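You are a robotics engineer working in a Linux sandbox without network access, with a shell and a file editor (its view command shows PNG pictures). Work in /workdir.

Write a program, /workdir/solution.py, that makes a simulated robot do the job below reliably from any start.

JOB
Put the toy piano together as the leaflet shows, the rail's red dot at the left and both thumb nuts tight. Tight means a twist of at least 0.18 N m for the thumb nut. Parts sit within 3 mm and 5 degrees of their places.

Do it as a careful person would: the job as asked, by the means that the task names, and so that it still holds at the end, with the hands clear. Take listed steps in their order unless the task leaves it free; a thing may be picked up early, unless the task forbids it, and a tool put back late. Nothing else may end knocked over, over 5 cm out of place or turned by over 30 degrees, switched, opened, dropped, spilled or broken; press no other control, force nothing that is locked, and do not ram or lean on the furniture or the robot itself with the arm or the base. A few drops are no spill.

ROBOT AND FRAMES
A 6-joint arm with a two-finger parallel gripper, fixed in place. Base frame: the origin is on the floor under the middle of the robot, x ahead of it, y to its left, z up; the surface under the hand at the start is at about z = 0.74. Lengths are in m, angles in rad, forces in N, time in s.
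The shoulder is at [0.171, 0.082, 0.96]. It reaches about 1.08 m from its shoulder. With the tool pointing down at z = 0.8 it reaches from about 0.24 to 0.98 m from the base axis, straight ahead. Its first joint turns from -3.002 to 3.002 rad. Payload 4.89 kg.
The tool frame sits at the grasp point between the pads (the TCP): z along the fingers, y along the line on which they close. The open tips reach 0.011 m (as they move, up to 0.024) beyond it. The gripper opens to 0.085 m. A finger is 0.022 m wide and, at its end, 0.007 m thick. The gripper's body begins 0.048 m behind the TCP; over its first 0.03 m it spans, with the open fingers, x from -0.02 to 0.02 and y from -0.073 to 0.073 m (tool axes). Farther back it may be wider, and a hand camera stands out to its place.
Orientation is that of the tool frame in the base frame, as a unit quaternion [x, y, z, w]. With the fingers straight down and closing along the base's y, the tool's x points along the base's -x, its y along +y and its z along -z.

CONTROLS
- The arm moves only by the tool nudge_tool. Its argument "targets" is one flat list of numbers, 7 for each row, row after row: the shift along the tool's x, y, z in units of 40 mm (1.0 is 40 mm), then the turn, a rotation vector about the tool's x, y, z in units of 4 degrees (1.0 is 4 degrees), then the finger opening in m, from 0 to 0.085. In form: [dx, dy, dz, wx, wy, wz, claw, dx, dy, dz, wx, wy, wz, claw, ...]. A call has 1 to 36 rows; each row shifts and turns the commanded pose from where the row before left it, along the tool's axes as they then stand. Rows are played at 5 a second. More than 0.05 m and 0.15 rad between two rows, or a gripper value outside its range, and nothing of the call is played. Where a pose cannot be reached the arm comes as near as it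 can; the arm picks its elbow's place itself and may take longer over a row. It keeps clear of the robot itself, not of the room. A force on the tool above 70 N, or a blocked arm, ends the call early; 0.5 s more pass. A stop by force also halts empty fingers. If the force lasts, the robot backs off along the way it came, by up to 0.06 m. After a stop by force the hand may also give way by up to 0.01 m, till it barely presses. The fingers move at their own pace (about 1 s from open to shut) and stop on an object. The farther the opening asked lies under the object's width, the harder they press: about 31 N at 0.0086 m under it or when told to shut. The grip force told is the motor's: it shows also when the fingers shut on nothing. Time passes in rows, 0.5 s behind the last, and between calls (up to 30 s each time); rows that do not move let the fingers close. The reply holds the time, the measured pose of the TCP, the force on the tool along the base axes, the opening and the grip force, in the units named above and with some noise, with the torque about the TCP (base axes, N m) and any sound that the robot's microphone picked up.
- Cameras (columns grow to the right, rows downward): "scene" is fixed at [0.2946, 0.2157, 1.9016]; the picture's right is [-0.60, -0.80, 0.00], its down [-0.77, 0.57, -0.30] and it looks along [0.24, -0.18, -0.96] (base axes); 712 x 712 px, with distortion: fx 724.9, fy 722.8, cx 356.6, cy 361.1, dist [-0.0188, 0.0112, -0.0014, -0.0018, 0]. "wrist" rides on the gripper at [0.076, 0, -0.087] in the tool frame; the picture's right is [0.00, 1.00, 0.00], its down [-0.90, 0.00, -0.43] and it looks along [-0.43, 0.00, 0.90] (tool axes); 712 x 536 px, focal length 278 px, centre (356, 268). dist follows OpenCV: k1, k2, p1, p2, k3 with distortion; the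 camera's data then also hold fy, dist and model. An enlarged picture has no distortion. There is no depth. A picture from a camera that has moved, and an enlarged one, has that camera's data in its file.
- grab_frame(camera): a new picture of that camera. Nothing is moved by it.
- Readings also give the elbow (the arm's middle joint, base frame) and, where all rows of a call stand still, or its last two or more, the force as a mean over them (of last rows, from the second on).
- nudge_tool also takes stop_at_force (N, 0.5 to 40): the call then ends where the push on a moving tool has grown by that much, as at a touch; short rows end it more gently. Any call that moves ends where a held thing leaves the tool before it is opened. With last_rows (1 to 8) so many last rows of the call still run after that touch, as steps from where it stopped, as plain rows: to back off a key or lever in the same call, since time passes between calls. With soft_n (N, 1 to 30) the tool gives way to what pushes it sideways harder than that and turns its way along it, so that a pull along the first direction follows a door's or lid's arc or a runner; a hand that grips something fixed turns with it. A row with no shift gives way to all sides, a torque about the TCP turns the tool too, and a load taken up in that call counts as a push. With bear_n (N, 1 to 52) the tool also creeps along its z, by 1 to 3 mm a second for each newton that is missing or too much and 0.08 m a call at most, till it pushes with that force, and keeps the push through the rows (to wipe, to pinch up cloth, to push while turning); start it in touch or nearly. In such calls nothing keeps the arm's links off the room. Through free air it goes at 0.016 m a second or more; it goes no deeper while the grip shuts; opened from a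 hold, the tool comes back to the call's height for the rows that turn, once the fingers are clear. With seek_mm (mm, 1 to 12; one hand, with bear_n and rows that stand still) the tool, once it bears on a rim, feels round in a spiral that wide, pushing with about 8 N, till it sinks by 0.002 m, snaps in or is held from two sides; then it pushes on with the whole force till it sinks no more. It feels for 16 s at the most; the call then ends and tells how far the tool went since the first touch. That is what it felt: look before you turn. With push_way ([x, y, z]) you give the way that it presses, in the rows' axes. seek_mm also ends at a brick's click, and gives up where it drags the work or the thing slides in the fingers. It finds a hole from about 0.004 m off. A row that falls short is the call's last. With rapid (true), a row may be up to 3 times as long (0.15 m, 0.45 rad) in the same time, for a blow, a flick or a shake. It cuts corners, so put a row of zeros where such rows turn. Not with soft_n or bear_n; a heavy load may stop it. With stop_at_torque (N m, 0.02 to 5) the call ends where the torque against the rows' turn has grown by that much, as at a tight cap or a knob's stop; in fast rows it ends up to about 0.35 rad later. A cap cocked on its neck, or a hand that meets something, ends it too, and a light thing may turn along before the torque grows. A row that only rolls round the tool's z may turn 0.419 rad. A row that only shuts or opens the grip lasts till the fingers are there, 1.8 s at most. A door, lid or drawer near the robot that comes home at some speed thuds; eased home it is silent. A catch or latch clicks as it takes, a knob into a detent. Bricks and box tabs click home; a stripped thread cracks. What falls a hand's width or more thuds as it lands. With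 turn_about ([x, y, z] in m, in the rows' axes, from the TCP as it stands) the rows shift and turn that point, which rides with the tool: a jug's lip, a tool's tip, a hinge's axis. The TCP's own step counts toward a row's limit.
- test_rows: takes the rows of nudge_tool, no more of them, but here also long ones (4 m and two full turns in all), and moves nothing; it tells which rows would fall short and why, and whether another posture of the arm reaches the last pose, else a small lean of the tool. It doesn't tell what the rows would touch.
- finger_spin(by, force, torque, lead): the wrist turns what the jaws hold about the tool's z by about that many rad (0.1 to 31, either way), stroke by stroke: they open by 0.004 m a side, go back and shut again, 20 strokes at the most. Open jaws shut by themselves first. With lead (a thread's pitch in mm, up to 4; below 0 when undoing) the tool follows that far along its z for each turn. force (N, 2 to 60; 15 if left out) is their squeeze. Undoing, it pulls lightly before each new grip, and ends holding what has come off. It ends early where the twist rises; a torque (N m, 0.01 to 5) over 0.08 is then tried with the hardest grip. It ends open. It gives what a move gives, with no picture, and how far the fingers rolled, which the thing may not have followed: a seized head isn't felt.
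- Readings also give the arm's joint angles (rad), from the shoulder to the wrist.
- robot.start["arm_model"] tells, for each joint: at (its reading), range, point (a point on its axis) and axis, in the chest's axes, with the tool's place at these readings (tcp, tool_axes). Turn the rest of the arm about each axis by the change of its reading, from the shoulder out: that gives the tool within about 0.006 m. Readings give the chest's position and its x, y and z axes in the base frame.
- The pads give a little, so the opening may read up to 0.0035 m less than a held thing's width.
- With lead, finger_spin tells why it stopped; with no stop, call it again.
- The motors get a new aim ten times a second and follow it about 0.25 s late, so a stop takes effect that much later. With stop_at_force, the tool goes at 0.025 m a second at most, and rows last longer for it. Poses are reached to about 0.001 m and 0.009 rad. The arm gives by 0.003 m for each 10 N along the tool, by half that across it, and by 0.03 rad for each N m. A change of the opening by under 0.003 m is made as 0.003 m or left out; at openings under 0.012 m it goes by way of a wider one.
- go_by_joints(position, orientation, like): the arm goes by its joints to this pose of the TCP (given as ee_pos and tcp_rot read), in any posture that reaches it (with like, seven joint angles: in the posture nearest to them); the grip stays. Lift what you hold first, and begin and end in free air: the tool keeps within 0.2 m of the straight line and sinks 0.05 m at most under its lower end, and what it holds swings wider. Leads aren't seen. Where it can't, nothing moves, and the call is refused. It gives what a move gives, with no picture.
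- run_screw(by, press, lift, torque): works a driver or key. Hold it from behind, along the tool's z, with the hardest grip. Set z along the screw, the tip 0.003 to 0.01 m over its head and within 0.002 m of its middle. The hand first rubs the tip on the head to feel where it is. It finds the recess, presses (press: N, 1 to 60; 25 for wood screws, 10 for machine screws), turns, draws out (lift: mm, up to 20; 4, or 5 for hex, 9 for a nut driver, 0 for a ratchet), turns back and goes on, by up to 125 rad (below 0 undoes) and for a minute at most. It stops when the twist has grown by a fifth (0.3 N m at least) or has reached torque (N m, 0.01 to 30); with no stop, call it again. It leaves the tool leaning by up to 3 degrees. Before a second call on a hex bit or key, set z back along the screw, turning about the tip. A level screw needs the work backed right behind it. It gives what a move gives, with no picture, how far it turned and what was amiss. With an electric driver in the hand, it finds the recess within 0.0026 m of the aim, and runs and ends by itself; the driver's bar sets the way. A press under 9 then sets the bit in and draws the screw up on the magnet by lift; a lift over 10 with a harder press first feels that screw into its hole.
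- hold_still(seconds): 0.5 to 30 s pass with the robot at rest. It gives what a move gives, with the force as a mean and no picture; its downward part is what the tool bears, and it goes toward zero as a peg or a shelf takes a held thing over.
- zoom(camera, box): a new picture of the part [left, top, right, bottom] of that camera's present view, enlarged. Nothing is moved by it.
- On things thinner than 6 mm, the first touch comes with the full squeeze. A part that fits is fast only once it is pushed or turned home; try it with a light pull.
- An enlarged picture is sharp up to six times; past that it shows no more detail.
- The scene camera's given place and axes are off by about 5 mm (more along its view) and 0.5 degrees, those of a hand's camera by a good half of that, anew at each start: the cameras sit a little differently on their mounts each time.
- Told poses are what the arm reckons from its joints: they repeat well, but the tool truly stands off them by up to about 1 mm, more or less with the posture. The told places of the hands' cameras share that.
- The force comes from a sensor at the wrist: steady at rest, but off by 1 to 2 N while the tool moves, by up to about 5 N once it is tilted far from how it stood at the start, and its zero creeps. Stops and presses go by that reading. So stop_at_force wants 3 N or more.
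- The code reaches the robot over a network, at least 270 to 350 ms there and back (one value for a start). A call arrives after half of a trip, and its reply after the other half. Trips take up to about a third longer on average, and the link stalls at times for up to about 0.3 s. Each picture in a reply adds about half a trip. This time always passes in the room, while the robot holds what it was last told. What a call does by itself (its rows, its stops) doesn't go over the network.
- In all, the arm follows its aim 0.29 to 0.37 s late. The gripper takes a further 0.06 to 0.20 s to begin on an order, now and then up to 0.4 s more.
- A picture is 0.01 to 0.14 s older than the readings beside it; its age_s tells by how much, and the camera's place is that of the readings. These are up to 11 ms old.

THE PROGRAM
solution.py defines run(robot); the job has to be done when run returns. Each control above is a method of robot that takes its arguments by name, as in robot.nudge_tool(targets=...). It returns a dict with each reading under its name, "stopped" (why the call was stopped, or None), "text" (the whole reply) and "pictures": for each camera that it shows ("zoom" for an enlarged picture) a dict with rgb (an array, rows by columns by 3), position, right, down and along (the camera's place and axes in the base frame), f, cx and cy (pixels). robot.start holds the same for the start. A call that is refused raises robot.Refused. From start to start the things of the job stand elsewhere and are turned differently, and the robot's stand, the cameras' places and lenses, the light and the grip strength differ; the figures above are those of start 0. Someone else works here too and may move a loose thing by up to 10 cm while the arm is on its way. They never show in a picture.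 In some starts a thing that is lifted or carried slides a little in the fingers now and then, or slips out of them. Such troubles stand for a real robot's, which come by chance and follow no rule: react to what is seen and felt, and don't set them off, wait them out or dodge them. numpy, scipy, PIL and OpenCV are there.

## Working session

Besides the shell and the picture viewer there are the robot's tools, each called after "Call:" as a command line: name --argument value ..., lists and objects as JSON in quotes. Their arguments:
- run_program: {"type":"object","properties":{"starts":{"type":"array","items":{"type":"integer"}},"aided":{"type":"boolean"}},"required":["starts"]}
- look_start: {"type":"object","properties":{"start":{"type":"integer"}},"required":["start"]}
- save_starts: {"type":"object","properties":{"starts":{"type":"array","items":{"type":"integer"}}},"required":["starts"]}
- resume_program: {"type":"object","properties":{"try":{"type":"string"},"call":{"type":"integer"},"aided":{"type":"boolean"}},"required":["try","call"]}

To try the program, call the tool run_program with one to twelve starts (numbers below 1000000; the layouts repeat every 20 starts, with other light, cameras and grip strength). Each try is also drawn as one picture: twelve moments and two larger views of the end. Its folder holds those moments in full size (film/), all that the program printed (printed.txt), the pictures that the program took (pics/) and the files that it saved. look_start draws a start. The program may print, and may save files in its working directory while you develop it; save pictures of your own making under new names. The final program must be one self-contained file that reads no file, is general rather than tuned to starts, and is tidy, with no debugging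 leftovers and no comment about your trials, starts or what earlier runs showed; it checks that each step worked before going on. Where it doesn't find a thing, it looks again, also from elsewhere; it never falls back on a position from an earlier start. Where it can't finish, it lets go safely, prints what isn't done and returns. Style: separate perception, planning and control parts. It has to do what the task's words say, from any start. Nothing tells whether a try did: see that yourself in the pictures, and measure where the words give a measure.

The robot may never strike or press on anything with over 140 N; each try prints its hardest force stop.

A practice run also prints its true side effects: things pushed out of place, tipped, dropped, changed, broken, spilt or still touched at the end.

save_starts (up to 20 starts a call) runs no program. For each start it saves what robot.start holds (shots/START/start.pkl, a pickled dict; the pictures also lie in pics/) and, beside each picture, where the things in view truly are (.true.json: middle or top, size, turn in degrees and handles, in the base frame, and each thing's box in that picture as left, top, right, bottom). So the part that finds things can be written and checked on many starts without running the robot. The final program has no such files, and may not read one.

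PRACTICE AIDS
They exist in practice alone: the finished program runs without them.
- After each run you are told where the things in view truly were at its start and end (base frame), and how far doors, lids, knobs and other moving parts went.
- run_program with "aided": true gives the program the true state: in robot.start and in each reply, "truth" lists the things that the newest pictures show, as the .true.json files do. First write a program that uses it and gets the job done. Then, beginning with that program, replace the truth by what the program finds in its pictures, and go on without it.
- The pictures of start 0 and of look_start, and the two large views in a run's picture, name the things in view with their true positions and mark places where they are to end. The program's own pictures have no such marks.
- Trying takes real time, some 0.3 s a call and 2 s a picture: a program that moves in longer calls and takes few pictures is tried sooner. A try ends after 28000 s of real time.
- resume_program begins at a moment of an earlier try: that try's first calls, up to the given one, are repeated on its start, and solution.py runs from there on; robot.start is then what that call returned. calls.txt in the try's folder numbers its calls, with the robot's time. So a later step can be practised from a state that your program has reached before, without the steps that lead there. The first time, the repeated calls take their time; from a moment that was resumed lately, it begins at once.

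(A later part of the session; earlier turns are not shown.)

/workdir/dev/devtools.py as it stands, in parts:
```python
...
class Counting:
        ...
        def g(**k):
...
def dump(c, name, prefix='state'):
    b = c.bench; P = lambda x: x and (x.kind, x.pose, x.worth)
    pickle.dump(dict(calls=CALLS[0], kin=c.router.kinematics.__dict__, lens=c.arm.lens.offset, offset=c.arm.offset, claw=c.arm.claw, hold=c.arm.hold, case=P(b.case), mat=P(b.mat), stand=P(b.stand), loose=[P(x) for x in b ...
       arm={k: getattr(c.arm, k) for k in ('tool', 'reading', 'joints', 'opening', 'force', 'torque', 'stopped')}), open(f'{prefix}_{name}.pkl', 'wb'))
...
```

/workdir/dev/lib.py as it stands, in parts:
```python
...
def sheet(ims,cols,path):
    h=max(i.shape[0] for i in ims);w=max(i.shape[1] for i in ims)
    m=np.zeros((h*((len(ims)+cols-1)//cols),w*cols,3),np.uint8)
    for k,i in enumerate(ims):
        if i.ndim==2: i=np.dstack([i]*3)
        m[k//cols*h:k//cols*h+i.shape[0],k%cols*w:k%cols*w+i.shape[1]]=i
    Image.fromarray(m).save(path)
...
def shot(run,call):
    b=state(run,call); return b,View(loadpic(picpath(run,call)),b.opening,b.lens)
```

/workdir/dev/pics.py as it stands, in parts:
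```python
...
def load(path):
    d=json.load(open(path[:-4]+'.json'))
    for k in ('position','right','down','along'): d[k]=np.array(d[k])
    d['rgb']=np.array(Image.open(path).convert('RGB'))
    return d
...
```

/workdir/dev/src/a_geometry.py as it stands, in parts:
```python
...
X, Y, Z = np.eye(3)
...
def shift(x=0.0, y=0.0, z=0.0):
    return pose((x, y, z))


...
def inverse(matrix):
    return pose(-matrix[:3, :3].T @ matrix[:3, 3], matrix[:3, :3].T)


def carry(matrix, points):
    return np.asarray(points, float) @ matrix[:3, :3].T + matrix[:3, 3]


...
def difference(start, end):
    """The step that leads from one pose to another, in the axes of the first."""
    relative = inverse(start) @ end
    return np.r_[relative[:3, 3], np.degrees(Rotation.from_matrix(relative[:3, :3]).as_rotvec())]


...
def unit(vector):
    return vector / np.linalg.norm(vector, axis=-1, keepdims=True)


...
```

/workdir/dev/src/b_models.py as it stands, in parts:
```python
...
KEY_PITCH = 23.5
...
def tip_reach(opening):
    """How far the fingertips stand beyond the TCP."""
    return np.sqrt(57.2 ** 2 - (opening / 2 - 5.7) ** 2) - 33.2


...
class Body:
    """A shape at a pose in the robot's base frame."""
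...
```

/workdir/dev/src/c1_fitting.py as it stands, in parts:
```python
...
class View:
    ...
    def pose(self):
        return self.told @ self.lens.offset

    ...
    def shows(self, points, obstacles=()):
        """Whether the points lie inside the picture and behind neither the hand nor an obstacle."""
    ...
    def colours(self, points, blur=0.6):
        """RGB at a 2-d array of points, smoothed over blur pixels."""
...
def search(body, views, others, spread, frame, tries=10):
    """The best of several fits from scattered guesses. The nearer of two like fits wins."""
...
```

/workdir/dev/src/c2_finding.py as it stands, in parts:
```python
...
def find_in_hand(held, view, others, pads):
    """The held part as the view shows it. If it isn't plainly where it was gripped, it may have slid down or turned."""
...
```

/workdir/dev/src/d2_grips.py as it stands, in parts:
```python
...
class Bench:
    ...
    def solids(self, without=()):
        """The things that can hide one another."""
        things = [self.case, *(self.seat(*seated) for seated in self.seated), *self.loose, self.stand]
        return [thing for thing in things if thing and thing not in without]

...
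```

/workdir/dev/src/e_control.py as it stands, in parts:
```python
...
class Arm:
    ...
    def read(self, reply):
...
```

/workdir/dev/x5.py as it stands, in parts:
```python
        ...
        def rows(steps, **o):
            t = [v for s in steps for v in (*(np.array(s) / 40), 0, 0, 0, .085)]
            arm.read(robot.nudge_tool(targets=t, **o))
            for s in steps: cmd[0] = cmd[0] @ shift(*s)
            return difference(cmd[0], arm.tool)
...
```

View /tmp/v.png

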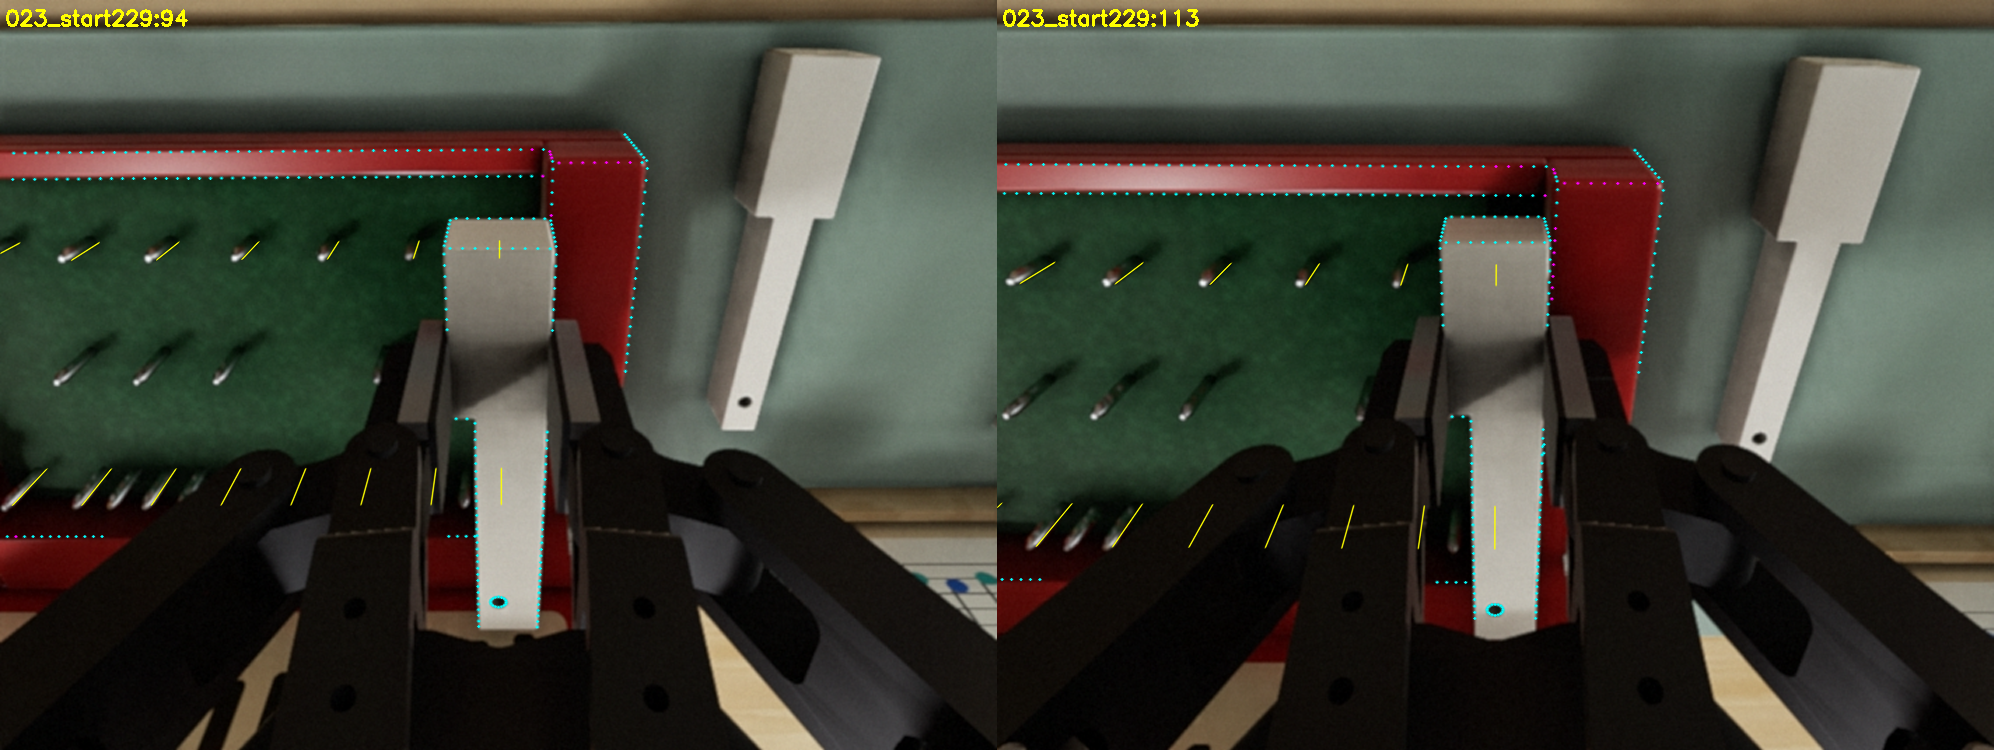

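```bash
cd /workdir; cat > /tmp/t13.py <<'EOF'
exec(open('/workdir/dev/lib.py').read())
ims=[]
for a in sys.argv[1:]:
    run,c=a.split(':'); b,v=shot(run,int(c))
    held=Body(b.load.kind,v.tool@b.load.pose); pads=v.tool@shift(z=tip_reach(b.width)-3)
    f=find_in_hand(held,v,b.solids(),pads); frame=pose(f.middle,b.case.pose[:3,:3])
    p=search(b.piano,[v],[f,*b.loose],(1.2,1.2,.3,.02,.02,.3),frame,2)
    row=[]
    for x,y,top in [(-58.75,-76,28.2),(-35.25,-76,28.2),(-11.75,-76,28.2),(11.75,-76,28.2),(0,-38,32.3),(23.5,-38,32.3),(-70.5,13,32.3),(11.75,13,32.3),(35.25,13,32.3)]:
        c0=carry(p.pose,(x,y,24)); s=unit(c0-v.eye); ax=unit(np.cross(s,Z)); g=np.meshgrid(np.linspace(-6,6,120),np.linspace(12,-12,200))
        pts=c0+g[0][...,None]*ax+g[1][...,None]*Z
        im=np.ascontiguousarray((255*(v.colours(pts,.3)/255)**.6).astype(np.uint8))
        for u in (40,80): cv2.line(im,(u,int((36-top)/24*200)),(u,int((36-top)/24*200)+25),(255,255,0),1); cv2.line(im,(u,150),(u,167),(255,255,0),1)
        row.append(im)
    ims.append(np.hstack(row))
sheet(ims,1,'/tmp/v.png')
EOF
python3 /tmp/t13.py 023_start229:94 023_start221:59 023_start233:58 023_start237:58 023_start220:58
```

```text
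(no output)
```

View /tmp/v.png

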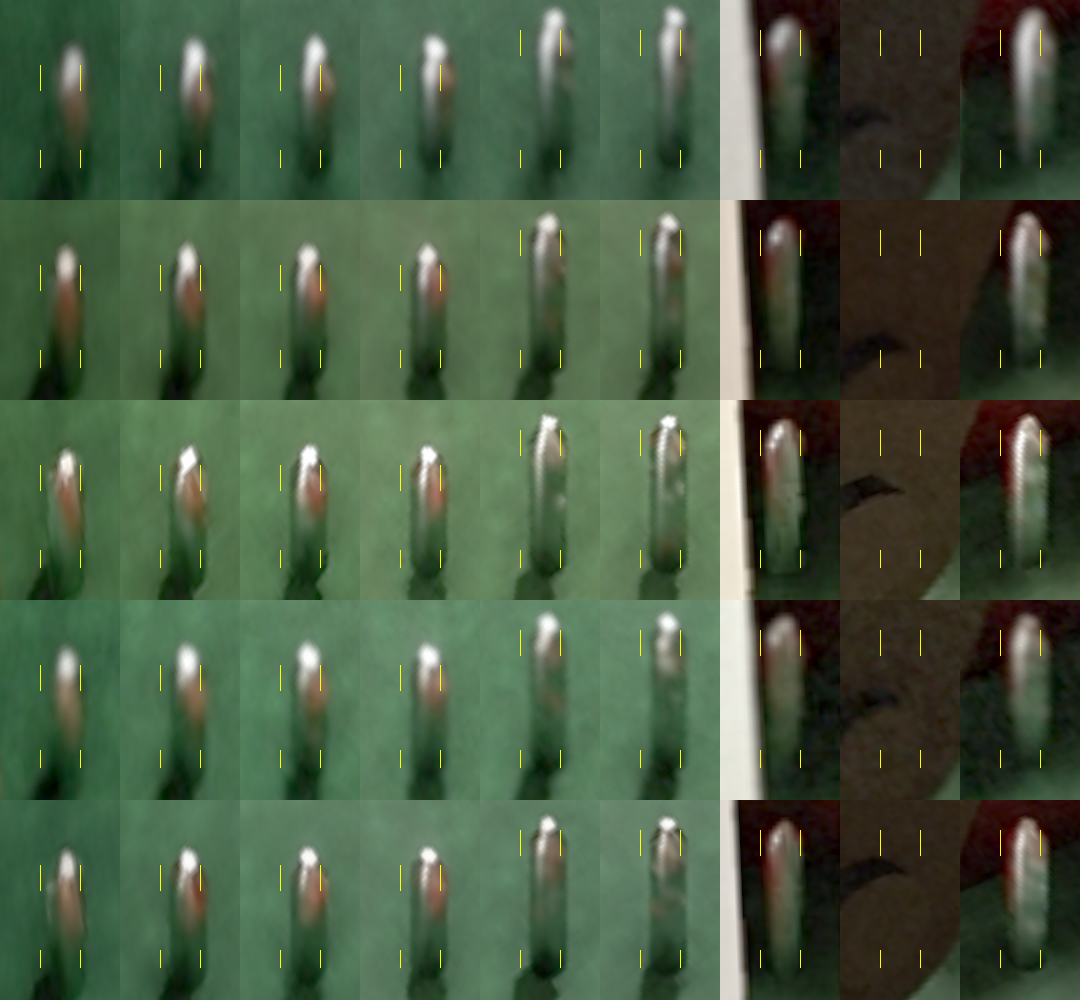

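```bash
cd /workdir; cat > /tmp/t14.py <<'EOF'
exec(open('/workdir/dev/lib.py').read())
import re
W=[(k-3.5)*KEY_PITCH for k in range(8)]; S=[g*KEY_PITCH for g in (-3,-2,0,1,2)]
TIPS=np.array([(x,-76,28.2) for x in W]+[(x,-38,32.3) for x in S]+[(x,13,32.3) for x in W+S])
out=[]
for d in sorted(glob.glob('/workdir/runs/023*')+glob.glob('/workdir/runs/020*'))[int(sys.argv[1])::2]:
    run=os.path.basename(d); step_=None; seen=set()
    for l in open(d+'/notes.txt'):
        m=re.match(r'\d+ == (.*)',l)
        if m: step_=m.group(1)
        m=re.match(r'(\d+)   case [\d.]+ ',l)
        if m and step_ not in seen and step_ and 'key' in step_ and 'drop' not in step_:
            seen.add(step_); c=int(m.group(1)); b,v=shot(run,c)
            held=Body(b.load.kind,v.tool@b.load.pose); frame=pose(held.middle,b.case.pose[:3,:3])
            p=search(b.piano,[v],[held,*b.loose],(1.2,1.2,.3,.02,.02,.3),frame,2)
            tips=carry(p.pose,TIPS); ok=v.shows(tips,[held,p]); rows=[]
            g=np.arange(-3,3.01,.15); G=np.dstack(np.meshgrid(g,g,[0.]))
            for t,T in zip(tips[ok],TIPS[ok]):
                w=v.colours(t+G@p.pose[:3,:3].T,.8).min(axis=2); bg=np.median(w); top=w.max()
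                q=np.clip(w-bg-.6*(top-bg),0,None); rows.append((*T,(q*G[...,0]).sum()/q.sum(),(q*G[...,1]).sum()/q.sum(),top,bg,(q>0).mean()))
            out.append((run,step_,c,np.array(rows),carry(inverse(p.pose),v.eye),difference(b.case.pose,p.pose)))
pickle.dump(out,open(f'/tmp/pins{sys.argv[1]}.pkl','wb'))
EOF
export OMP_NUM_THREADS=1; (python3 /tmp/t14.py 0 & python3 /tmp/t14.py 1; wait); cat > /tmp/t15.py <<'EOF'
import pickle,numpy as np
np.set_printoptions(suppress=True,precision=1,linewidth=200)
o=pickle.load(open('/tmp/pins0.pkl','rb'))+pickle.load(open('/tmp/pins1.pkl','rb'))
for st in sorted({a[1] for a in o},key=lambda s:(s[0]!='w',s)):
    X=[];Y=[];N=[]
    for run,s,c,r,eye,_ in sorted(o,key=lambda a:a[0]):
        if s!=st or not len(r): continue
        g=r[(r[:,5]>r[:,6]+45)&(r[:,7]<.12)&(r[:,6]<110)]
        if len(g): X.append(np.median(g[:,3])); Y.append(np.median(g[:,4])); N.append(len(g))
    print(st[0]+st[-1],'n',np.array(N),'\n   x',np.array(X),'\n   y',np.array(Y))
r=[a for a in o if a[1]=='white key 1'][0]; print(r[0],r[4]); print(r[3])
EOF
python3 /tmp/t15.py
```

```text
w1 n [10 11  8 10  8  9  9  8  7  9 10  9 11  7  8  9  6  9] 
   x [0.5 1.1 1.6 1.1 1.1 1.1 1.  1.7 1.  1.1 1.  0.8 0.8 1.6 1.2 1.1 1.1 1. ] 
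   y [-0.2 -0.2 -0.1 -0.2 -0.1 -0.4 -0.3 -0.2 -0.2 -0.2 -0.3 -0.1 -0.3 -0.5 -0.4 -0.2 -0.4 -0.3]
w2 n [10 11 10 11 10 10  9  9  9 12 10 11 12  9  9 10] 
   x [ 0.8  0.8  0.7  0.4 -0.   0.5  0.5  1.2  0.6  1.1  0.7  0.8  0.4  1.1  0.2  1.2] 
   y [-0.2 -0.3 -0.2 -0.2 -0.4 -0.1 -0.4 -0.1 -0.2  0.  -0.4 -0.3 -0.3 -0.1 -0.2 -0.1]
w3 n [7 8 8 8 7 7 7 7 9 8 8 7 6 7] 
   x [0.6 1.  0.7 0.5 0.2 0.7 0.5 1.2 1.1 1.1 0.5 1.  0.2 1.3] 
   y [-0.2 -0.1 -0.3 -0.4 -0.3 -0.2 -0.4 -0.   0.2  0.1 -0.1  0.  -0.2 -0. ]
w4 n [5 6 6 6 6 5 6 6 6 6 6] 
   x [0.6 0.7 0.8 0.5 0.3 0.6 0.2 0.8 0.8 0.4 1.1] 
   y [-0.  -0.  -0.  -0.1 -0.3  0.2 -0.2  0.  -0.1 -0.1  0.1]
w5 n [4 4 5 4 4 4 4 6 4] 
   x [ 0.4  0.7  0.5  0.6 -0.   0.4  0.3  0.5  0.3] 
   y [-0.2  0.1 -0.2 -0.2 -0.2 -0.1 -0.2 -0.  -0.1]
w6 n [4 3 3 3 4 2 4 3] 
   x [ 0.2  0.6  0.6  0.6 -0.1  0.8  0.1  0.3] 
   y [-0.4 -0.1 -0.1 -0.1 -0.5 -0.  -0.4  0. ]
w7 n [1 1 2 2 1 2] 
   x [0.7 0.5 0.1 0.2 0.7 0.1] 
   y [ 0.  -0.2 -0.5 -0.7 -0.  -0.6]
w8 n [] 
   x [] 
   y []
s1 n [4 5 4 4 3] 
   x [ 0.2  0.2 -0.   0.1 -0.1] 
   y [ 0.  -0.4 -0.3  0.  -0.3]
s2 n [5 4 5 5 5] 
   x [ 0.1  0.3  0.1 -0.  -0.1] 
   y [ 0.1 -0.3 -0.3 -0.1 -0.2]
s3 n [3 3 3 3 3] 
   x [ 0.1 -0.2 -0.2 -0.2 -0.5] 
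   y [-0.1 -0.4 -0.5 -0.2 -0.4]
s4 n [1 1 1] 
   x [-0.1 -0.1 -0.1] 
   y [-0.4 -0.6 -0.2]
s5 n [] 
   x [] 
   y []
020_start202 [ -81.4 -136.2  162.4]
[[-58.8 -76.   28.2   0.2  -0.2 168.9  28.3   0. ]
 [-35.2 -76.   28.2   0.4  -0.2 220.9  43.6   0. ]
 [-11.8 -76.   28.2   0.4  -0.3 221.4  48.6   0. ]
 [ 11.8 -76.   28.2   0.6  -0.2 215.8  57.3   0. ]
 [ 35.2 -76.   28.2   0.9  -0.3 219.   56.1   0. ]
 [  0.  -38.   32.3   0.6   0.1 202.   54.6   0. ]
 [ 23.5 -38.   32.3   0.7   0.1 208.4  58.3   0. ]
 [ 47.  -38.   32.3   1.    0.1 219.1  68.3   0. ]
 [ 58.8  13.   32.3  -1.9  -2.1  87.3   2.3   0.1]
 [-70.5  13.   32.3  -0.7  -0.7  74.5   2.3   0. ]
 [ 47.   13.   32.3  -1.2  -1.6  88.9   3.1   0.2]]
```

```bash
cd /workdir && cp -r dev/src backup/src_05 && wc -l dev/src/* && ls dev && cat dev/src/a_geometry.py dev/src/b_models.py
```

```text
  171 dev/src/a_geometry.py
  168 dev/src/b_models.py
  227 dev/src/c1_fitting.py
  298 dev/src/c2_finding.py
  182 dev/src/d1_routes.py
  282 dev/src/d2_grips.py
  142 dev/src/e_control.py
  427 dev/src/f_job.py
 1897 total
ba.py
basic.py
build.sh
cal.pkl
calib.py
collect.py
devtools.py
lib.py
mont.py
pics.py
resume.sh
resume.txt
src
summ.py
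x1.py
x2.py
x3.py
x4.py
x5.py
x6.py
x7.py
import copy
import functools
import itertools
import operator
import time

import cv2
import numpy as np
from scipy.spatial import ConvexHull
from scipy.spatial.transform import Rotation

# =============================================================================
# Geometry. Lengths are in mm, angles in degrees, poses are 4 x 4 matrices.
# =============================================================================

X, Y, Z = np.eye(3)


def pose(position=(0, 0, 0), axes=None):
    matrix = np.eye(4)
    matrix[:3, 3] = position
    if axes is not None:
        matrix[:3, :3] = axes
    return matrix


def shift(x=0.0, y=0.0, z=0.0):
    return pose((x, y, z))


def turn(axis, degrees):
    return pose(axes=Rotation.from_rotvec(np.radians(degrees) * np.asarray(axis, float)).as_matrix())


def inverse(matrix):
    return pose(-matrix[:3, :3].T @ matrix[:3, 3], matrix[:3, :3].T)


def carry(matrix, points):
    return np.asarray(points, float) @ matrix[:3, :3].T + matrix[:3, 3]


def step(vector):
    """The pose for a shift (first three numbers) and a rotation vector (last three)."""
    return pose(vector[:3], Rotation.from_rotvec(np.radians(vector[3:])).as_matrix())


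def difference(start, end):
    """The step that leads from one pose to another, in the axes of the first."""
    relative = inverse(start) @ end
    return np.r_[relative[:3, 3], np.degrees(Rotation.from_matrix(relative[:3, :3]).as_rotvec())]


def nearest_rotation(matrix):
    left, _, right = np.linalg.svd(matrix)
    return left @ right


def unit(vector):
    return vector / np.linalg.norm(vector, axis=-1, keepdims=True)


def heading(vector):
    return np.degrees(np.arctan2(vector[1], vector[0]))


def wrapped(degrees):
    return (degrees + 180) % 360 - 180


def first(items):
    return next(filter(None, items), None)


def box(xs, ys, zs):
    return np.array(list(itertools.product(xs, ys, zs)), float)


def prism(outline, ends, axis):
    """Corners of a flat outline drawn out along one axis (0, 1 or 2)."""
    return np.array([np.insert(np.array(point, float), axis, end) for end in ends for point in outline])


def ring(x, y, radius, sides=16):
    angles = 2 * np.pi * (np.arange(sides) + 0.5) / sides
    return np.c_[x + radius * np.cos(angles), y + radius * np.sin(angles)]


class Solid:
    """The convex hull of some corners."""

    def __init__(self, corners):
        hull = ConvexHull(corners)
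        self.corners, planes = hull.points[hull.vertices], hull.equations
        self.planes = planes[np.unique(planes.round(4) + 0.0, axis=0, return_index=True)[1]]

    def distance(self, points):
        """Negative inside; outside, at most the true distance."""
        return (points @ self.planes[:, :3].T + self.planes[:, 3]).max(axis=-1)

    def edges(self):
        """Two corner numbers and two face normals for each edge."""
        on_face = np.abs(self.corners @ self.planes[:, :3].T + self.planes[:, 3]) < 1e-4
        for a, b in itertools.combinations(range(len(self.planes)), 2):
            shared = np.flatnonzero(on_face[:, a] & on_face[:, b])
            if len(shared) == 2:
                yield shared[0], shared[1], self.planes[a, :3], self.planes[b, :3]

    def hides(self, eye, points, margin):
        """Whether the sight lines from the eye to the points pass through the solid, grown by margin."""
        at_eye = self.planes[:, :3] @ eye + self.planes[:, 3] - margin
        slope = (points - eye) @ self.planes[:, :3].T
        slope[np.abs(slope) < 1e-9] = 1e-9
        crossing = -at_eye / slope
        enters = np.where(slope < 0, crossing, 0).max(axis=1)
        leaves = np.where(slope > 0, crossing, 1).min(axis=1)
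        return np.maximum(enters, 0) < np.minimum(leaves, 1)


class Shape:
    """Convex solids with points along their visible edges and along outlines drawn on their faces.

    Spots tell one side from another: a point that is poor in blue, a bluer one near it, and their face's normal.
    """

    def __init__(self, solids, marks=(), spots=(), spacing=2.5):
        self.spots = np.array(spots, float).reshape(-1, 3, 3)
        self.solids = [Solid(corners) for corners in solids]
        self.corners = np.vstack([solid.corners for solid in self.solids])
        self.low, self.high = self.corners.min(axis=0), self.corners.max(axis=0)
        self.middle = (self.low + self.high) / 2
        self.radius = np.linalg.norm(self.high - self.low) / 2
        lines = [(solid.corners[i], solid.corners[j], one, other)
                 for solid in self.solids for i, j, one, other in solid.edges()]
        for outline, normal in marks:
            lines += [(a, b, normal, normal) for a, b in zip(outline, np.roll(outline, 1, axis=0))]
        rows = []
        for a, b, one, other in lines:
            count = max(1, round(np.linalg.norm(b - a) / spacing))
            rows += [(a + (b - a) * (k + 0.5) / count, unit(b - a), one, other) for k in range(count)]
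        points, along, one, other = np.array(rows).transpose(1, 0, 2)
        free = np.ones(len(points), bool)
        for face, neighbour in ((one, other), (other, one)):
            inward = np.cross(face, along)
            inward *= -np.sign((inward * neighbour).sum(axis=1, keepdims=True).round(6))
            free &= self.distance(points + 0.1 * face + 0.2 * inward) > 0
        self.points, self.along, self.normals = points, along, np.stack([one, other], 1)
        self.keep(free)

    def joined(self, other, place):
        """This shape with another one fixed to it at a place."""
        whole, axes = copy.copy(self), place[:3, :3]
        whole.solids = self.solids + [Solid(carry(place, solid.corners)) for solid in other.solids]
        whole.points = np.vstack([self.points, carry(place, other.points)])
        whole.along = np.vstack([self.along, other.along @ axes.T])
        whole.normals = np.vstack([self.normals, other.normals @ axes.T])
        return whole

    def keep(self, chosen):
        self.points, self.along, self.normals = self.points[chosen], self.along[chosen], self.normals[chosen]

    def distance(self, points):
        return np.min([solid.distance(points) for solid in self.solids], axis=0)

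    def hides(self, eye, points, margin):
        hidden = np.zeros(len(points), bool)
        sight = unit(points - eye)
        near = np.linalg.norm(np.cross(sight, self.middle - eye), axis=1) < self.radius + abs(margin)
        if near.any():
            hidden[near] = np.any([solid.hides(eye, points[near], margin) for solid in self.solids], axis=0)
        return hidden


# =============================================================================
# Models of the kit and of the hand.
# Kit axes: x to the player's right, y away from the player, z up.
# =============================================================================

KEY_PITCH = 23.5
PIN_ROW = 13.0        # y of the pins under the keys' tails, and of the studs
FELT_TOP = 16.0
CHEEK_TOP = 34.0
RAIL_TOP = 47.8
STUD_X = 107.0
STUD_TOP = 60.0
LID_TOP = 128.0
SLOT_Y = 73.8
MAT_THICKNESS = 9.0
TABLE_HEIGHT = 740.0


def hole(x, y, radius, z, normal):
    return prism(ring(x, y, radius), [z], 2), normal


def white_key(left_notch, right_notch):
    """The origin is the lower end of the hole through the tail."""
    height, half, tail, front, back = 16.8, 11.25, 5.65, -108.2, 12.15
    if left_notch or right_notch:
        solids = [box((-half, half), (front, -65.05), (0, height)),
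                  box((-tail if left_notch else -half, tail if right_notch else half), (-65.05, back), (0, height))]
    else:
        solids = [box((-half, half), (front, back), (0, height))]
    holes = [(0, height, Z), (0, 0, -Z), (-89, 0, -Z)]
    return Shape(solids, [hole(0, y, 2.25, z, normal) for y, z, normal in holes],
                 [((0, y, z), (0, y - 7, z), normal) for y, z, normal in holes])


def sharp_key():
    sides = (-5.4, 5.4)
    raised = prism([(-63.4, 0), (-15, 0), (-15, 27.8), (-61.4, 27.8), (-63.4, 24.2)], sides, 0)
    return Shape([raised, box(sides, (-15, 11.9), (0, 16.8))],
                 [hole(0, 0, 2.5, 16.8, Z), hole(0, 0, 2.5, 0, -Z), hole(0, -51, 2.5, 0, -Z)], spacing=1.8)


def key_rail():
    holes = [hole(x, 0, 3.6, z, normal) for x in (-STUD_X, STUD_X) for z, normal in ((13.8, Z), (0, -Z))]
    dots = [hole((k - 3.5) * KEY_PITCH, 0, 9.2, 13.8, Z) for k in range(8)]
    warm_end = [((-k * KEY_PITCH + 6.5, 0, 13.8), (k * KEY_PITCH + 6.5, 0, 13.8), Z) for k in (1.5, 2.5, 3.5)]
    return Shape([box((-118.9, 118.9), (-12.9, 12.9), (0, 13.8))], holes + dots, warm_end)


def thumb_nut():
    """A twelve-sided knob, its flats square to x and y, on a round boss."""
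    return Shape([prism(ring(0, 0, 13.05, 12), (4.5, 15.8), 2), prism(ring(0, 0, 8, 16), (0, 4.5), 2)],
                 [hole(0, 0, 3.25, 15.8, Z), hole(0, 0, 3.25, 0, -Z)], spacing=1.6)


def music_rest():
    half = [(55, 0), (55, 62.2), (40, 71.2), (15, 76.1)]
    sheet = prism([(-48, 18), (48, 18), (48, 60), (-48, 60)], [-3], 1)
    red_notes = [((x, -3, 23.3), (x / 2, -3, 22), -Y) for x in (-36.3, 35.7)]
    return Shape([prism(half + [(-x, z) for x, z in half], (-3, 3), 1)], [(sheet, -Y)], red_notes)


def piano_case():
    inner, outer, cheek = 95.5, 118.5, 33.7
    solids = [box((-inner, inner), (26.4, 52.5), (0, cheek)),
              box((-inner, inner), (-104, -96.8), (0, 20.8)),
              box((-inner, inner), (-96.8, 26.4), (0, FELT_TOP)),
              box((-outer, outer), (52.5, 100.9), (0, 122.7)),
              box((-122.5, 122.5), (48.2, 103.4), (122.7, 127.5))]
    for side in (-1, 1):
        wall = [(3.3, 127.5), (10.3, 127.5), (10.3, 140.1), (5.2, 140.1), (3.3, 137.2)]
        solids += [box((side * inner, side * outer), (-104, 52.5), (0, cheek)),
                   prism([(SLOT_Y + side * y, z) for y, z in wall], (-61.2, 61.2), 0),
                   box((side * 55.8, side * 61.2), (SLOT_Y - 3.3, SLOT_Y + 3.3), (127.5, 137.2)),
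                   prism(ring(side * STUD_X, PIN_ROW, 3, 12), (cheek, STUD_TOP), 2)]
    shape = Shape(solids, spacing=3.0)
    shape.keep(shape.points[:, 2] > 3)
    return shape


def case_pins():
    """The rows of pins, as obstacles."""
    rows = [box((-84.3, 84.3), (y - 2, y + 2), (FELT_TOP, top)) for y, top in ((PIN_ROW, 32.3), (-76, 28.2))]
    return Shape(rows + [box((-72.5, 49), (-40, -36), (FELT_TOP, 32.3))])


SHAPES = {
    "right-notched key": white_key(False, True),
    "twin-notched key": white_key(True, True),
    "left-notched key": white_key(True, False),
    "plain key": white_key(False, False),
    "sharp key": sharp_key(),
    "rail": key_rail(),
    "thumb nut": thumb_nut(),
    "music rest": music_rest(),
    "stand": Shape([box((-61.3, 61.3), (-10.3, 10.3), (0, 11.5))]),
    "mat": Shape([box((-460, 460), (-120, 120), (-MAT_THICKNESS, 0))], spacing=8.0),
    "table": Shape([box((-900, 900), (-700, 700), (-60, -MAT_THICKNESS))], spacing=200.0),
    "leaflet": Shape([prism([(0, -9), (190, 280), (300, -9)], (-80, 620), 0)], spacing=30.0),
    "case": piano_case(),
    "pins": case_pins(),
}

FULL_OPENING = 85.0
CAMERA_MOUNT = shift(76.4, 0, -86.9) @ turn(Y, -25.537) @ turn(Z, 90)
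CAMERA_FOCAL, CAMERA_CENTRE = 278.0, np.array([356.0, 268.0])


def tip_reach(opening):
    """How far the fingertips stand beyond the TCP."""
    return np.sqrt(57.2 ** 2 - (opening / 2 - 5.7) ** 2) - 33.2


@functools.lru_cache(maxsize=None)
def hand_shape(opening, with_camera):
    """Fingers, links, palm and camera in the tool's axes, for an opening in whole mm."""
    tip, face = tip_reach(opening), opening / 2
    pivot = np.array([face + 7.8, tip - 44])
    knuckle = np.array([np.interp(opening, (0, 22, 60, 85), values)
                        for values in ((54.5, 58.2, 61.5, 60.6), (-63, -68.6, -79, -87.1))])

    def link(start, end, radius, half_width):
        return prism(np.vstack([ring(*start, radius, 8), ring(*end, radius, 8)]), (-half_width, half_width), 0)

    finger = [box((-11, 11), (face, face + 7), (tip - 38, tip)),
              prism([(face + 7, tip - 6.5), (face + 10, tip - 6.5), (face + 13.5, tip - 11), (face + 13.5, tip - 44),
                     (face + 7, tip - 44)], (-8, 8), 0),
              link(pivot, pivot + (16.8, -6.3), 7.8, 13.5),
              link(pivot + (16.8, -6.3), knuckle, 7.8, 13.5),
              link(pivot, (13.5, -77.2), 6.8, 19.5),
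              link(knuckle, (31, -84), 9, 7)]
    palm = [(7, 15, -47.5), (19.5, 21, -55.5), (19.5, 42, -80), (19.5, 38, -100)]
    body = [np.vstack([box((-x, x), (-y, y), [z]) for x, y, z in palm]),
            prism(ring(0, 0, 40, 12), (-100, -290), 2),
            box((-55, -30), (-22, 22), (-122, -80))]
    camera = [prism([(88, -80), (97, -106), (73, -117), (63, -91)], (-14, 14), 1),
              prism([(70, -100), (75, -113), (37, -129), (37, -113)], (-8, 8), 1)]
    return Shape(finger + [corners * (1, -1, 1) for corners in finger] + body + camera * with_camera, spacing=4.0)


class Body:
    """A shape at a pose in the robot's base frame."""

    def __init__(self, kind, where, shape=None):
        self.kind, self.pose = kind, where
        self.shape = shape or SHAPES[kind]
        self.worth = 0.0

    @property
    def middle(self):
        return carry(self.pose, self.shape.middle)

    @property
    def corners(self):
        return carry(self.pose, self.shape.corners)

    def distance(self, points):
        return self.shape.distance(carry(inverse(self.pose), points))

    def hides(self, eye, points, margin):
        back = inverse(self.pose)
        return self.shape.hides(carry(back, eye), carry(back, points), margin)


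def hand_at(tool, opening, with_camera=True):
    return Body("hand", tool, hand_shape(round(opening), with_camera))
```

```bash
cd /workdir && cat dev/src/c1_fitting.py
```

```text
# =============================================================================
# Perception: fitting the models' edges to pictures from the hand's camera.
# =============================================================================

class Lens:
    """How the true camera stands off the told one."""

    def __init__(self):
        self.offset = np.eye(4)


class View:
    """One picture, with the camera's pose and the hand that took it."""

    def __init__(self, picture, opening, lens):
        self.rgb, self.lens = picture["rgb"], lens
        axes = nearest_rotation(np.c_[picture["right"], picture["down"], picture["along"]])
        self.told = pose(1000 * np.array(picture["position"]), axes)
        self.focal, self.centre = picture["f"], np.array([picture["cx"], picture["cy"]]) - 0.5
        self.tool = self.told @ inverse(CAMERA_MOUNT)
        self.hand = hand_at(self.tool, opening, with_camera=False)

    @property
    def pose(self):
        return self.told @ self.lens.offset

    @property
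    def eye(self):
        return self.pose[:3, 3]

    def project(self, points):
        local = carry(inverse(self.pose), points)
        return local[..., :2] / np.maximum(local[..., 2:], 1) * self.focal + self.centre

    def pixel_size(self, point):
        return max(10, (point - self.eye) @ self.pose[:3, 2]) / self.focal

    def shows(self, points, obstacles=()):
        """Whether the points lie inside the picture and behind neither the hand nor an obstacle."""
        pixels = self.project(points)
        shown = ((pixels > 3) & (pixels < np.array(self.rgb.shape[1::-1]) - 4)).all(axis=-1)
        for body, margin in [(self.hand, 0.4)] + [(body, 0.3) for body in obstacles]:
            if shown.any():
                shown[shown] = ~body.hides(self.eye, points[shown], margin)
        return shown

    def colours(self, points, blur=0.6):
        """RGB at a 2-d array of points, smoothed over blur pixels."""
        pixels = np.clip(self.project(points), 0, np.array(self.rgb.shape[1::-1]) - 1).astype(np.float32)
        margin = int(3 * blur) + 2
        low = np.maximum(pixels.min(axis=(0, 1)).astype(int) - margin, 0)
        high = pixels.max(axis=(0, 1)).astype(int) + margin
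        patch = cv2.GaussianBlur(self.rgb[low[1]:high[1], low[0]:high[0]].astype(np.float32), (0, 0), blur)
        return cv2.remap(patch, pixels - low.astype(np.float32), None, cv2.INTER_LINEAR)


class Trace:
    """How sharply a picture changes across each visible edge point of a body, within reach on either side."""

    STEPS = 16

    def __init__(self, body, view, others, reach):
        shape, axes = body.shape, body.pose[:3, :3]
        points, along = carry(body.pose, shape.points), shape.along @ axes.T
        normals, sight = shape.normals @ axes.T, unit(points - view.eye)
        across = np.cross(sight, along)
        facing, crease = np.einsum("nij,nj->ni", normals, -sight), (normals[:, 0] * normals[:, 1]).sum(axis=1)
        blunt = (crease > 0.8) & (crease < 0.999) & (facing.min(axis=1) > 0)
        seen = (facing.max(axis=1) > 0.15) & ~blunt & (np.linalg.norm(across, axis=1) > 0.2)
        if seen.any():
            seen[seen] = view.shows(points[seen], others)
        if seen.any():
            seen[seen] = ~body.hides(view.eye, points[seen] + 0.2 * normals[seen].sum(axis=1), 0.05)
        self.view, self.seen = view, seen
        self.points, self.across = points[seen], unit(across[seen])
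        self.pixel = view.pixel_size(np.mean(self.points, axis=0) if seen.any() else body.middle)
        self.stride = max(reach / self.STEPS, self.pixel / 2)
        self.offsets = self.stride * np.arange(-self.STEPS, self.STEPS + 1)
        self.strength, self.weights = np.zeros((seen.sum(), len(self.offsets))), np.ones(seen.sum())
        if seen.any():
            self.measure(along[seen])
            self.weigh()

    def weigh(self):
        """Points on edges that run in a rare direction count for more."""
        flat = unit(self.across @ self.view.pose[:3, :2])
        samples = unit(ring(0, 0, 1, 36)[:18])
        likeness = (flat @ samples.T) ** 16
        crowd = (likeness @ likeness.sum(axis=0)) / likeness.sum(axis=1)
        self.weights = 1 / (crowd + 8)
        self.weights /= self.weights.mean()

    def measure(self, along):
        width = max(self.stride, self.pixel)
        half = round(width / self.stride)
        offsets = self.stride * np.arange(-self.STEPS - 4 * half, self.STEPS + 4 * half + 1)
        line = self.points[:, None] + offsets[:, None] * self.across[:, None]
        lines = np.vstack([line + k * max(0.6, width) * along[:, None] for k in (-1, 0, 1)])
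        colours = self.view.colours(lines, 0.6 * width / self.pixel).reshape(3, *line.shape).mean(axis=0)
        change = np.linalg.norm(colours[:, 2 * half:] - colours[:, :-2 * half], axis=2)
        beside = np.minimum(change[:, 6 * half:], change[:, :-6 * half])
        ridge = np.maximum(0, change[:, 3 * half:-3 * half] - beside)
        contrast = ridge / (colours[:, 4 * half:-4 * half].mean(axis=2) + 60)
        tallest = cv2.dilate(contrast, np.ones((1, 6 * half + 1)))
        self.strength = (contrast / (tallest + 1e-6)) ** 2 * tallest / (tallest + 0.06)

    def leverage(self, frame):
        """How far each point moves across its edge for a step, in the frame's axes."""
        arms = np.radians(np.cross(self.points - frame[:3, 3], self.across))
        return np.hstack([self.across @ frame[:3, :3], arms @ frame[:3, :3]])

    def at(self, moves):
        """The strength that each point (last axis) meets when it is moved."""
        column = np.rint(moves / self.stride).astype(int) + self.STEPS
        inside = (column >= 0) & (column <= 2 * self.STEPS)
        return self.strength[np.arange(len(self.points)), np.clip(column, 0, 2 * self.STEPS)] * inside * self.weights

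    def pull(self, moves, width):
        """Where the edges within about width (in strides) draw the moved points, and how firmly."""
        weights = self.strength * np.exp(-0.5 * ((self.offsets - moves[:, None]) / (width * self.stride)) ** 2)
        total = weights.sum(axis=1)
        firmness = self.weights * weights.max(axis=1, initial=0) ** 2 / (2 * self.stride + 0.3) ** 2
        return weights @ self.offsets / (total + 1e-9), firmness


def best_step(traces, levers, spread, reach):
    """The step that lays the most points on edges, by a random search that closes in."""
    random = np.random.default_rng(0)
    count = max(1, sum(len(lever) for lever in levers))
    information = sum(lever.T @ lever for lever in levers) / count / (reach / 2.5) ** 2 + np.diag(spread ** -2.0)
    mean, covariance = np.zeros(len(spread)), np.linalg.inv(information)
    for size in (1500, 500, 300, 200):
        steps = np.vstack([mean, random.multivariate_normal(mean, covariance, size)])
        score = sum(trace.at(steps @ lever.T).sum(axis=1) for trace, lever in zip(traces, levers)) / count
        best = steps[np.argsort(0.004 * ((steps / spread) ** 2).sum(axis=1) - score)[:12]]
        mean, covariance = best[0], 0.6 * np.cov(best.T) + 0.1 * covariance
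    return mean


def settled_step(traces, levers, spread, start, wanted):
    """The least-squares step near start; what the pictures leave open stays near the step wanted."""
    for width in (3, 2.5, 2, 2, 1.5, 1.5, 1.5):
        matrix, vector = np.diag(spread ** -2.0), wanted / spread ** 2
        for trace, lever in zip(traces, levers):
            goal, firmness = trace.pull(lever @ start, width)
            matrix, vector = matrix + lever.T * firmness @ lever, vector + lever.T * firmness @ goal
        start = np.linalg.solve(matrix, vector)
    return start


def fit(body, views, others, spread, reach, frame=None):
    """The body, moved to where its edges lie in the views.

    spread is how far it may be off along and about the axes of frame; reach is how far to look for edges.
    """
    frame = pose(body.middle) if frame is None else frame
    spread, moved, searching = np.array(spread, float), np.eye(4), True
    while True:
        guess = Body(body.kind, frame @ moved @ inverse(frame) @ body.pose, body.shape)
        traces = [Trace(guess, view, others, reach) for view in views]
        levers = [trace.leverage(frame @ moved) for trace in traces]
        start = best_step(traces, levers, spread, reach) if searching else np.zeros(6)
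        moved = moved @ step(settled_step(traces, levers, spread, start, difference(moved, np.eye(4))))
        if not searching and reach < max(2.0, 8 * min(trace.pixel for trace in traces)):
            return Body(body.kind, frame @ moved @ inverse(frame) @ body.pose, body.shape)
        reach, searching = reach / 2.5, reach > 12 and searching


def support(body, views, others):
    """The mean edge strength along the body's visible edges, and the share of its edge points that were seen."""
    traces = [Trace(body, view, others, 3.0) for view in views]
    middle = Trace.STEPS
    strengths = np.concatenate([trace.weights * trace.strength[:, middle - 1:middle + 2].max(axis=1) for trace in traces])
    return strengths.sum() / (len(strengths) + 5), np.any([trace.seen for trace in traces], axis=0).mean()


def spots_agree(body, views, others):
    """From -1 to 1: how well the body's visible spots show in the views."""
    votes = []
    for view, (poor, rich, normal) in itertools.product(views, body.shape.spots):
        points = carry(body.pose, [poor, rich])
        if body.pose[:3, :3] @ normal @ unit(view.eye - points[0]) > 0.25 and view.shows(points, others).all():
            blue = view.colours(points[None], max(0.4, 0.6 / view.pixel_size(points[0])))[0, :, 2]
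            votes.append(np.clip(6 * (blue[1] - blue[0]) / (blue[1] + 20) - 1, -1, 1))
    return np.mean(votes) if votes else 0.0


def merit(body, views, others):
    """How well the views bear out that the body lies just there: about 0.7 if so, under 0.4 if not."""
    strength, share = support(body, views, others)
    return strength * min(1, share / 0.15) + 0.08 * spots_agree(body, views, others)


def search(body, views, others, spread, frame, tries=10):
    """The best of several fits from scattered guesses. The nearer of two like fits wins."""
    random, spread = np.random.default_rng(0), np.array(spread, float)

    def attempt(start, scale, reach):
        guess = Body(body.kind, frame @ step(start) @ inverse(frame) @ body.pose, body.shape)
        found = fit(guess, views, others, scale * spread, reach, frame @ step(start))
        moved = difference(frame, found.pose @ inverse(body.pose) @ frame)
        found.worth = merit(found, views, others)
        return found.worth - 0.006 * ((moved / spread) ** 2).sum() - 0.03 * (scale > 0.2), moved, found

    score = operator.itemgetter(0)
    best = max([attempt(np.zeros(6), 0.2, 3)]
               + [attempt(k / tries * spread * random.normal(size=6), 1, 8) for k in range(tries)], key=score)
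    best = max([best] + [attempt(best[1] + 0.3 * spread * random.normal(size=6), 0.5, 5) for _ in range(tries // 2)],
               key=score)
    return best[2]


def calibrate(case, views, lens):
    """Fits the case's pose and the lens together, from views with the camera turned different ways."""
    case = fit(case, views, (), (12, 12, 6, 0.1, 0.1, 4), 30)
    spread = np.array([10, 10, 10, 0.05, 0.05, 3, 4, 4, 6, 0.6, 0.6, 0.6])
    for reach in (24, 18, 14, 10, 7, 5, 3, 3):
        frame = pose(case.middle)
        traces = [Trace(case, view, (), reach) for view in views]
        levers = [np.hstack([trace.leverage(frame), -trace.leverage(trace.view.pose)]) for trace in traces]
        upright = np.r_[0, 0, 0, np.degrees(np.cross(case.pose[:3, 2], Z))]
        change = settled_step(traces, levers, spread, np.zeros(12), np.r_[upright, difference(lens.offset, np.eye(4))])
        case = Body("case", frame @ step(change[:6]) @ inverse(frame) @ case.pose)
        lens.offset = lens.offset @ step(change[6:])
    return case
```

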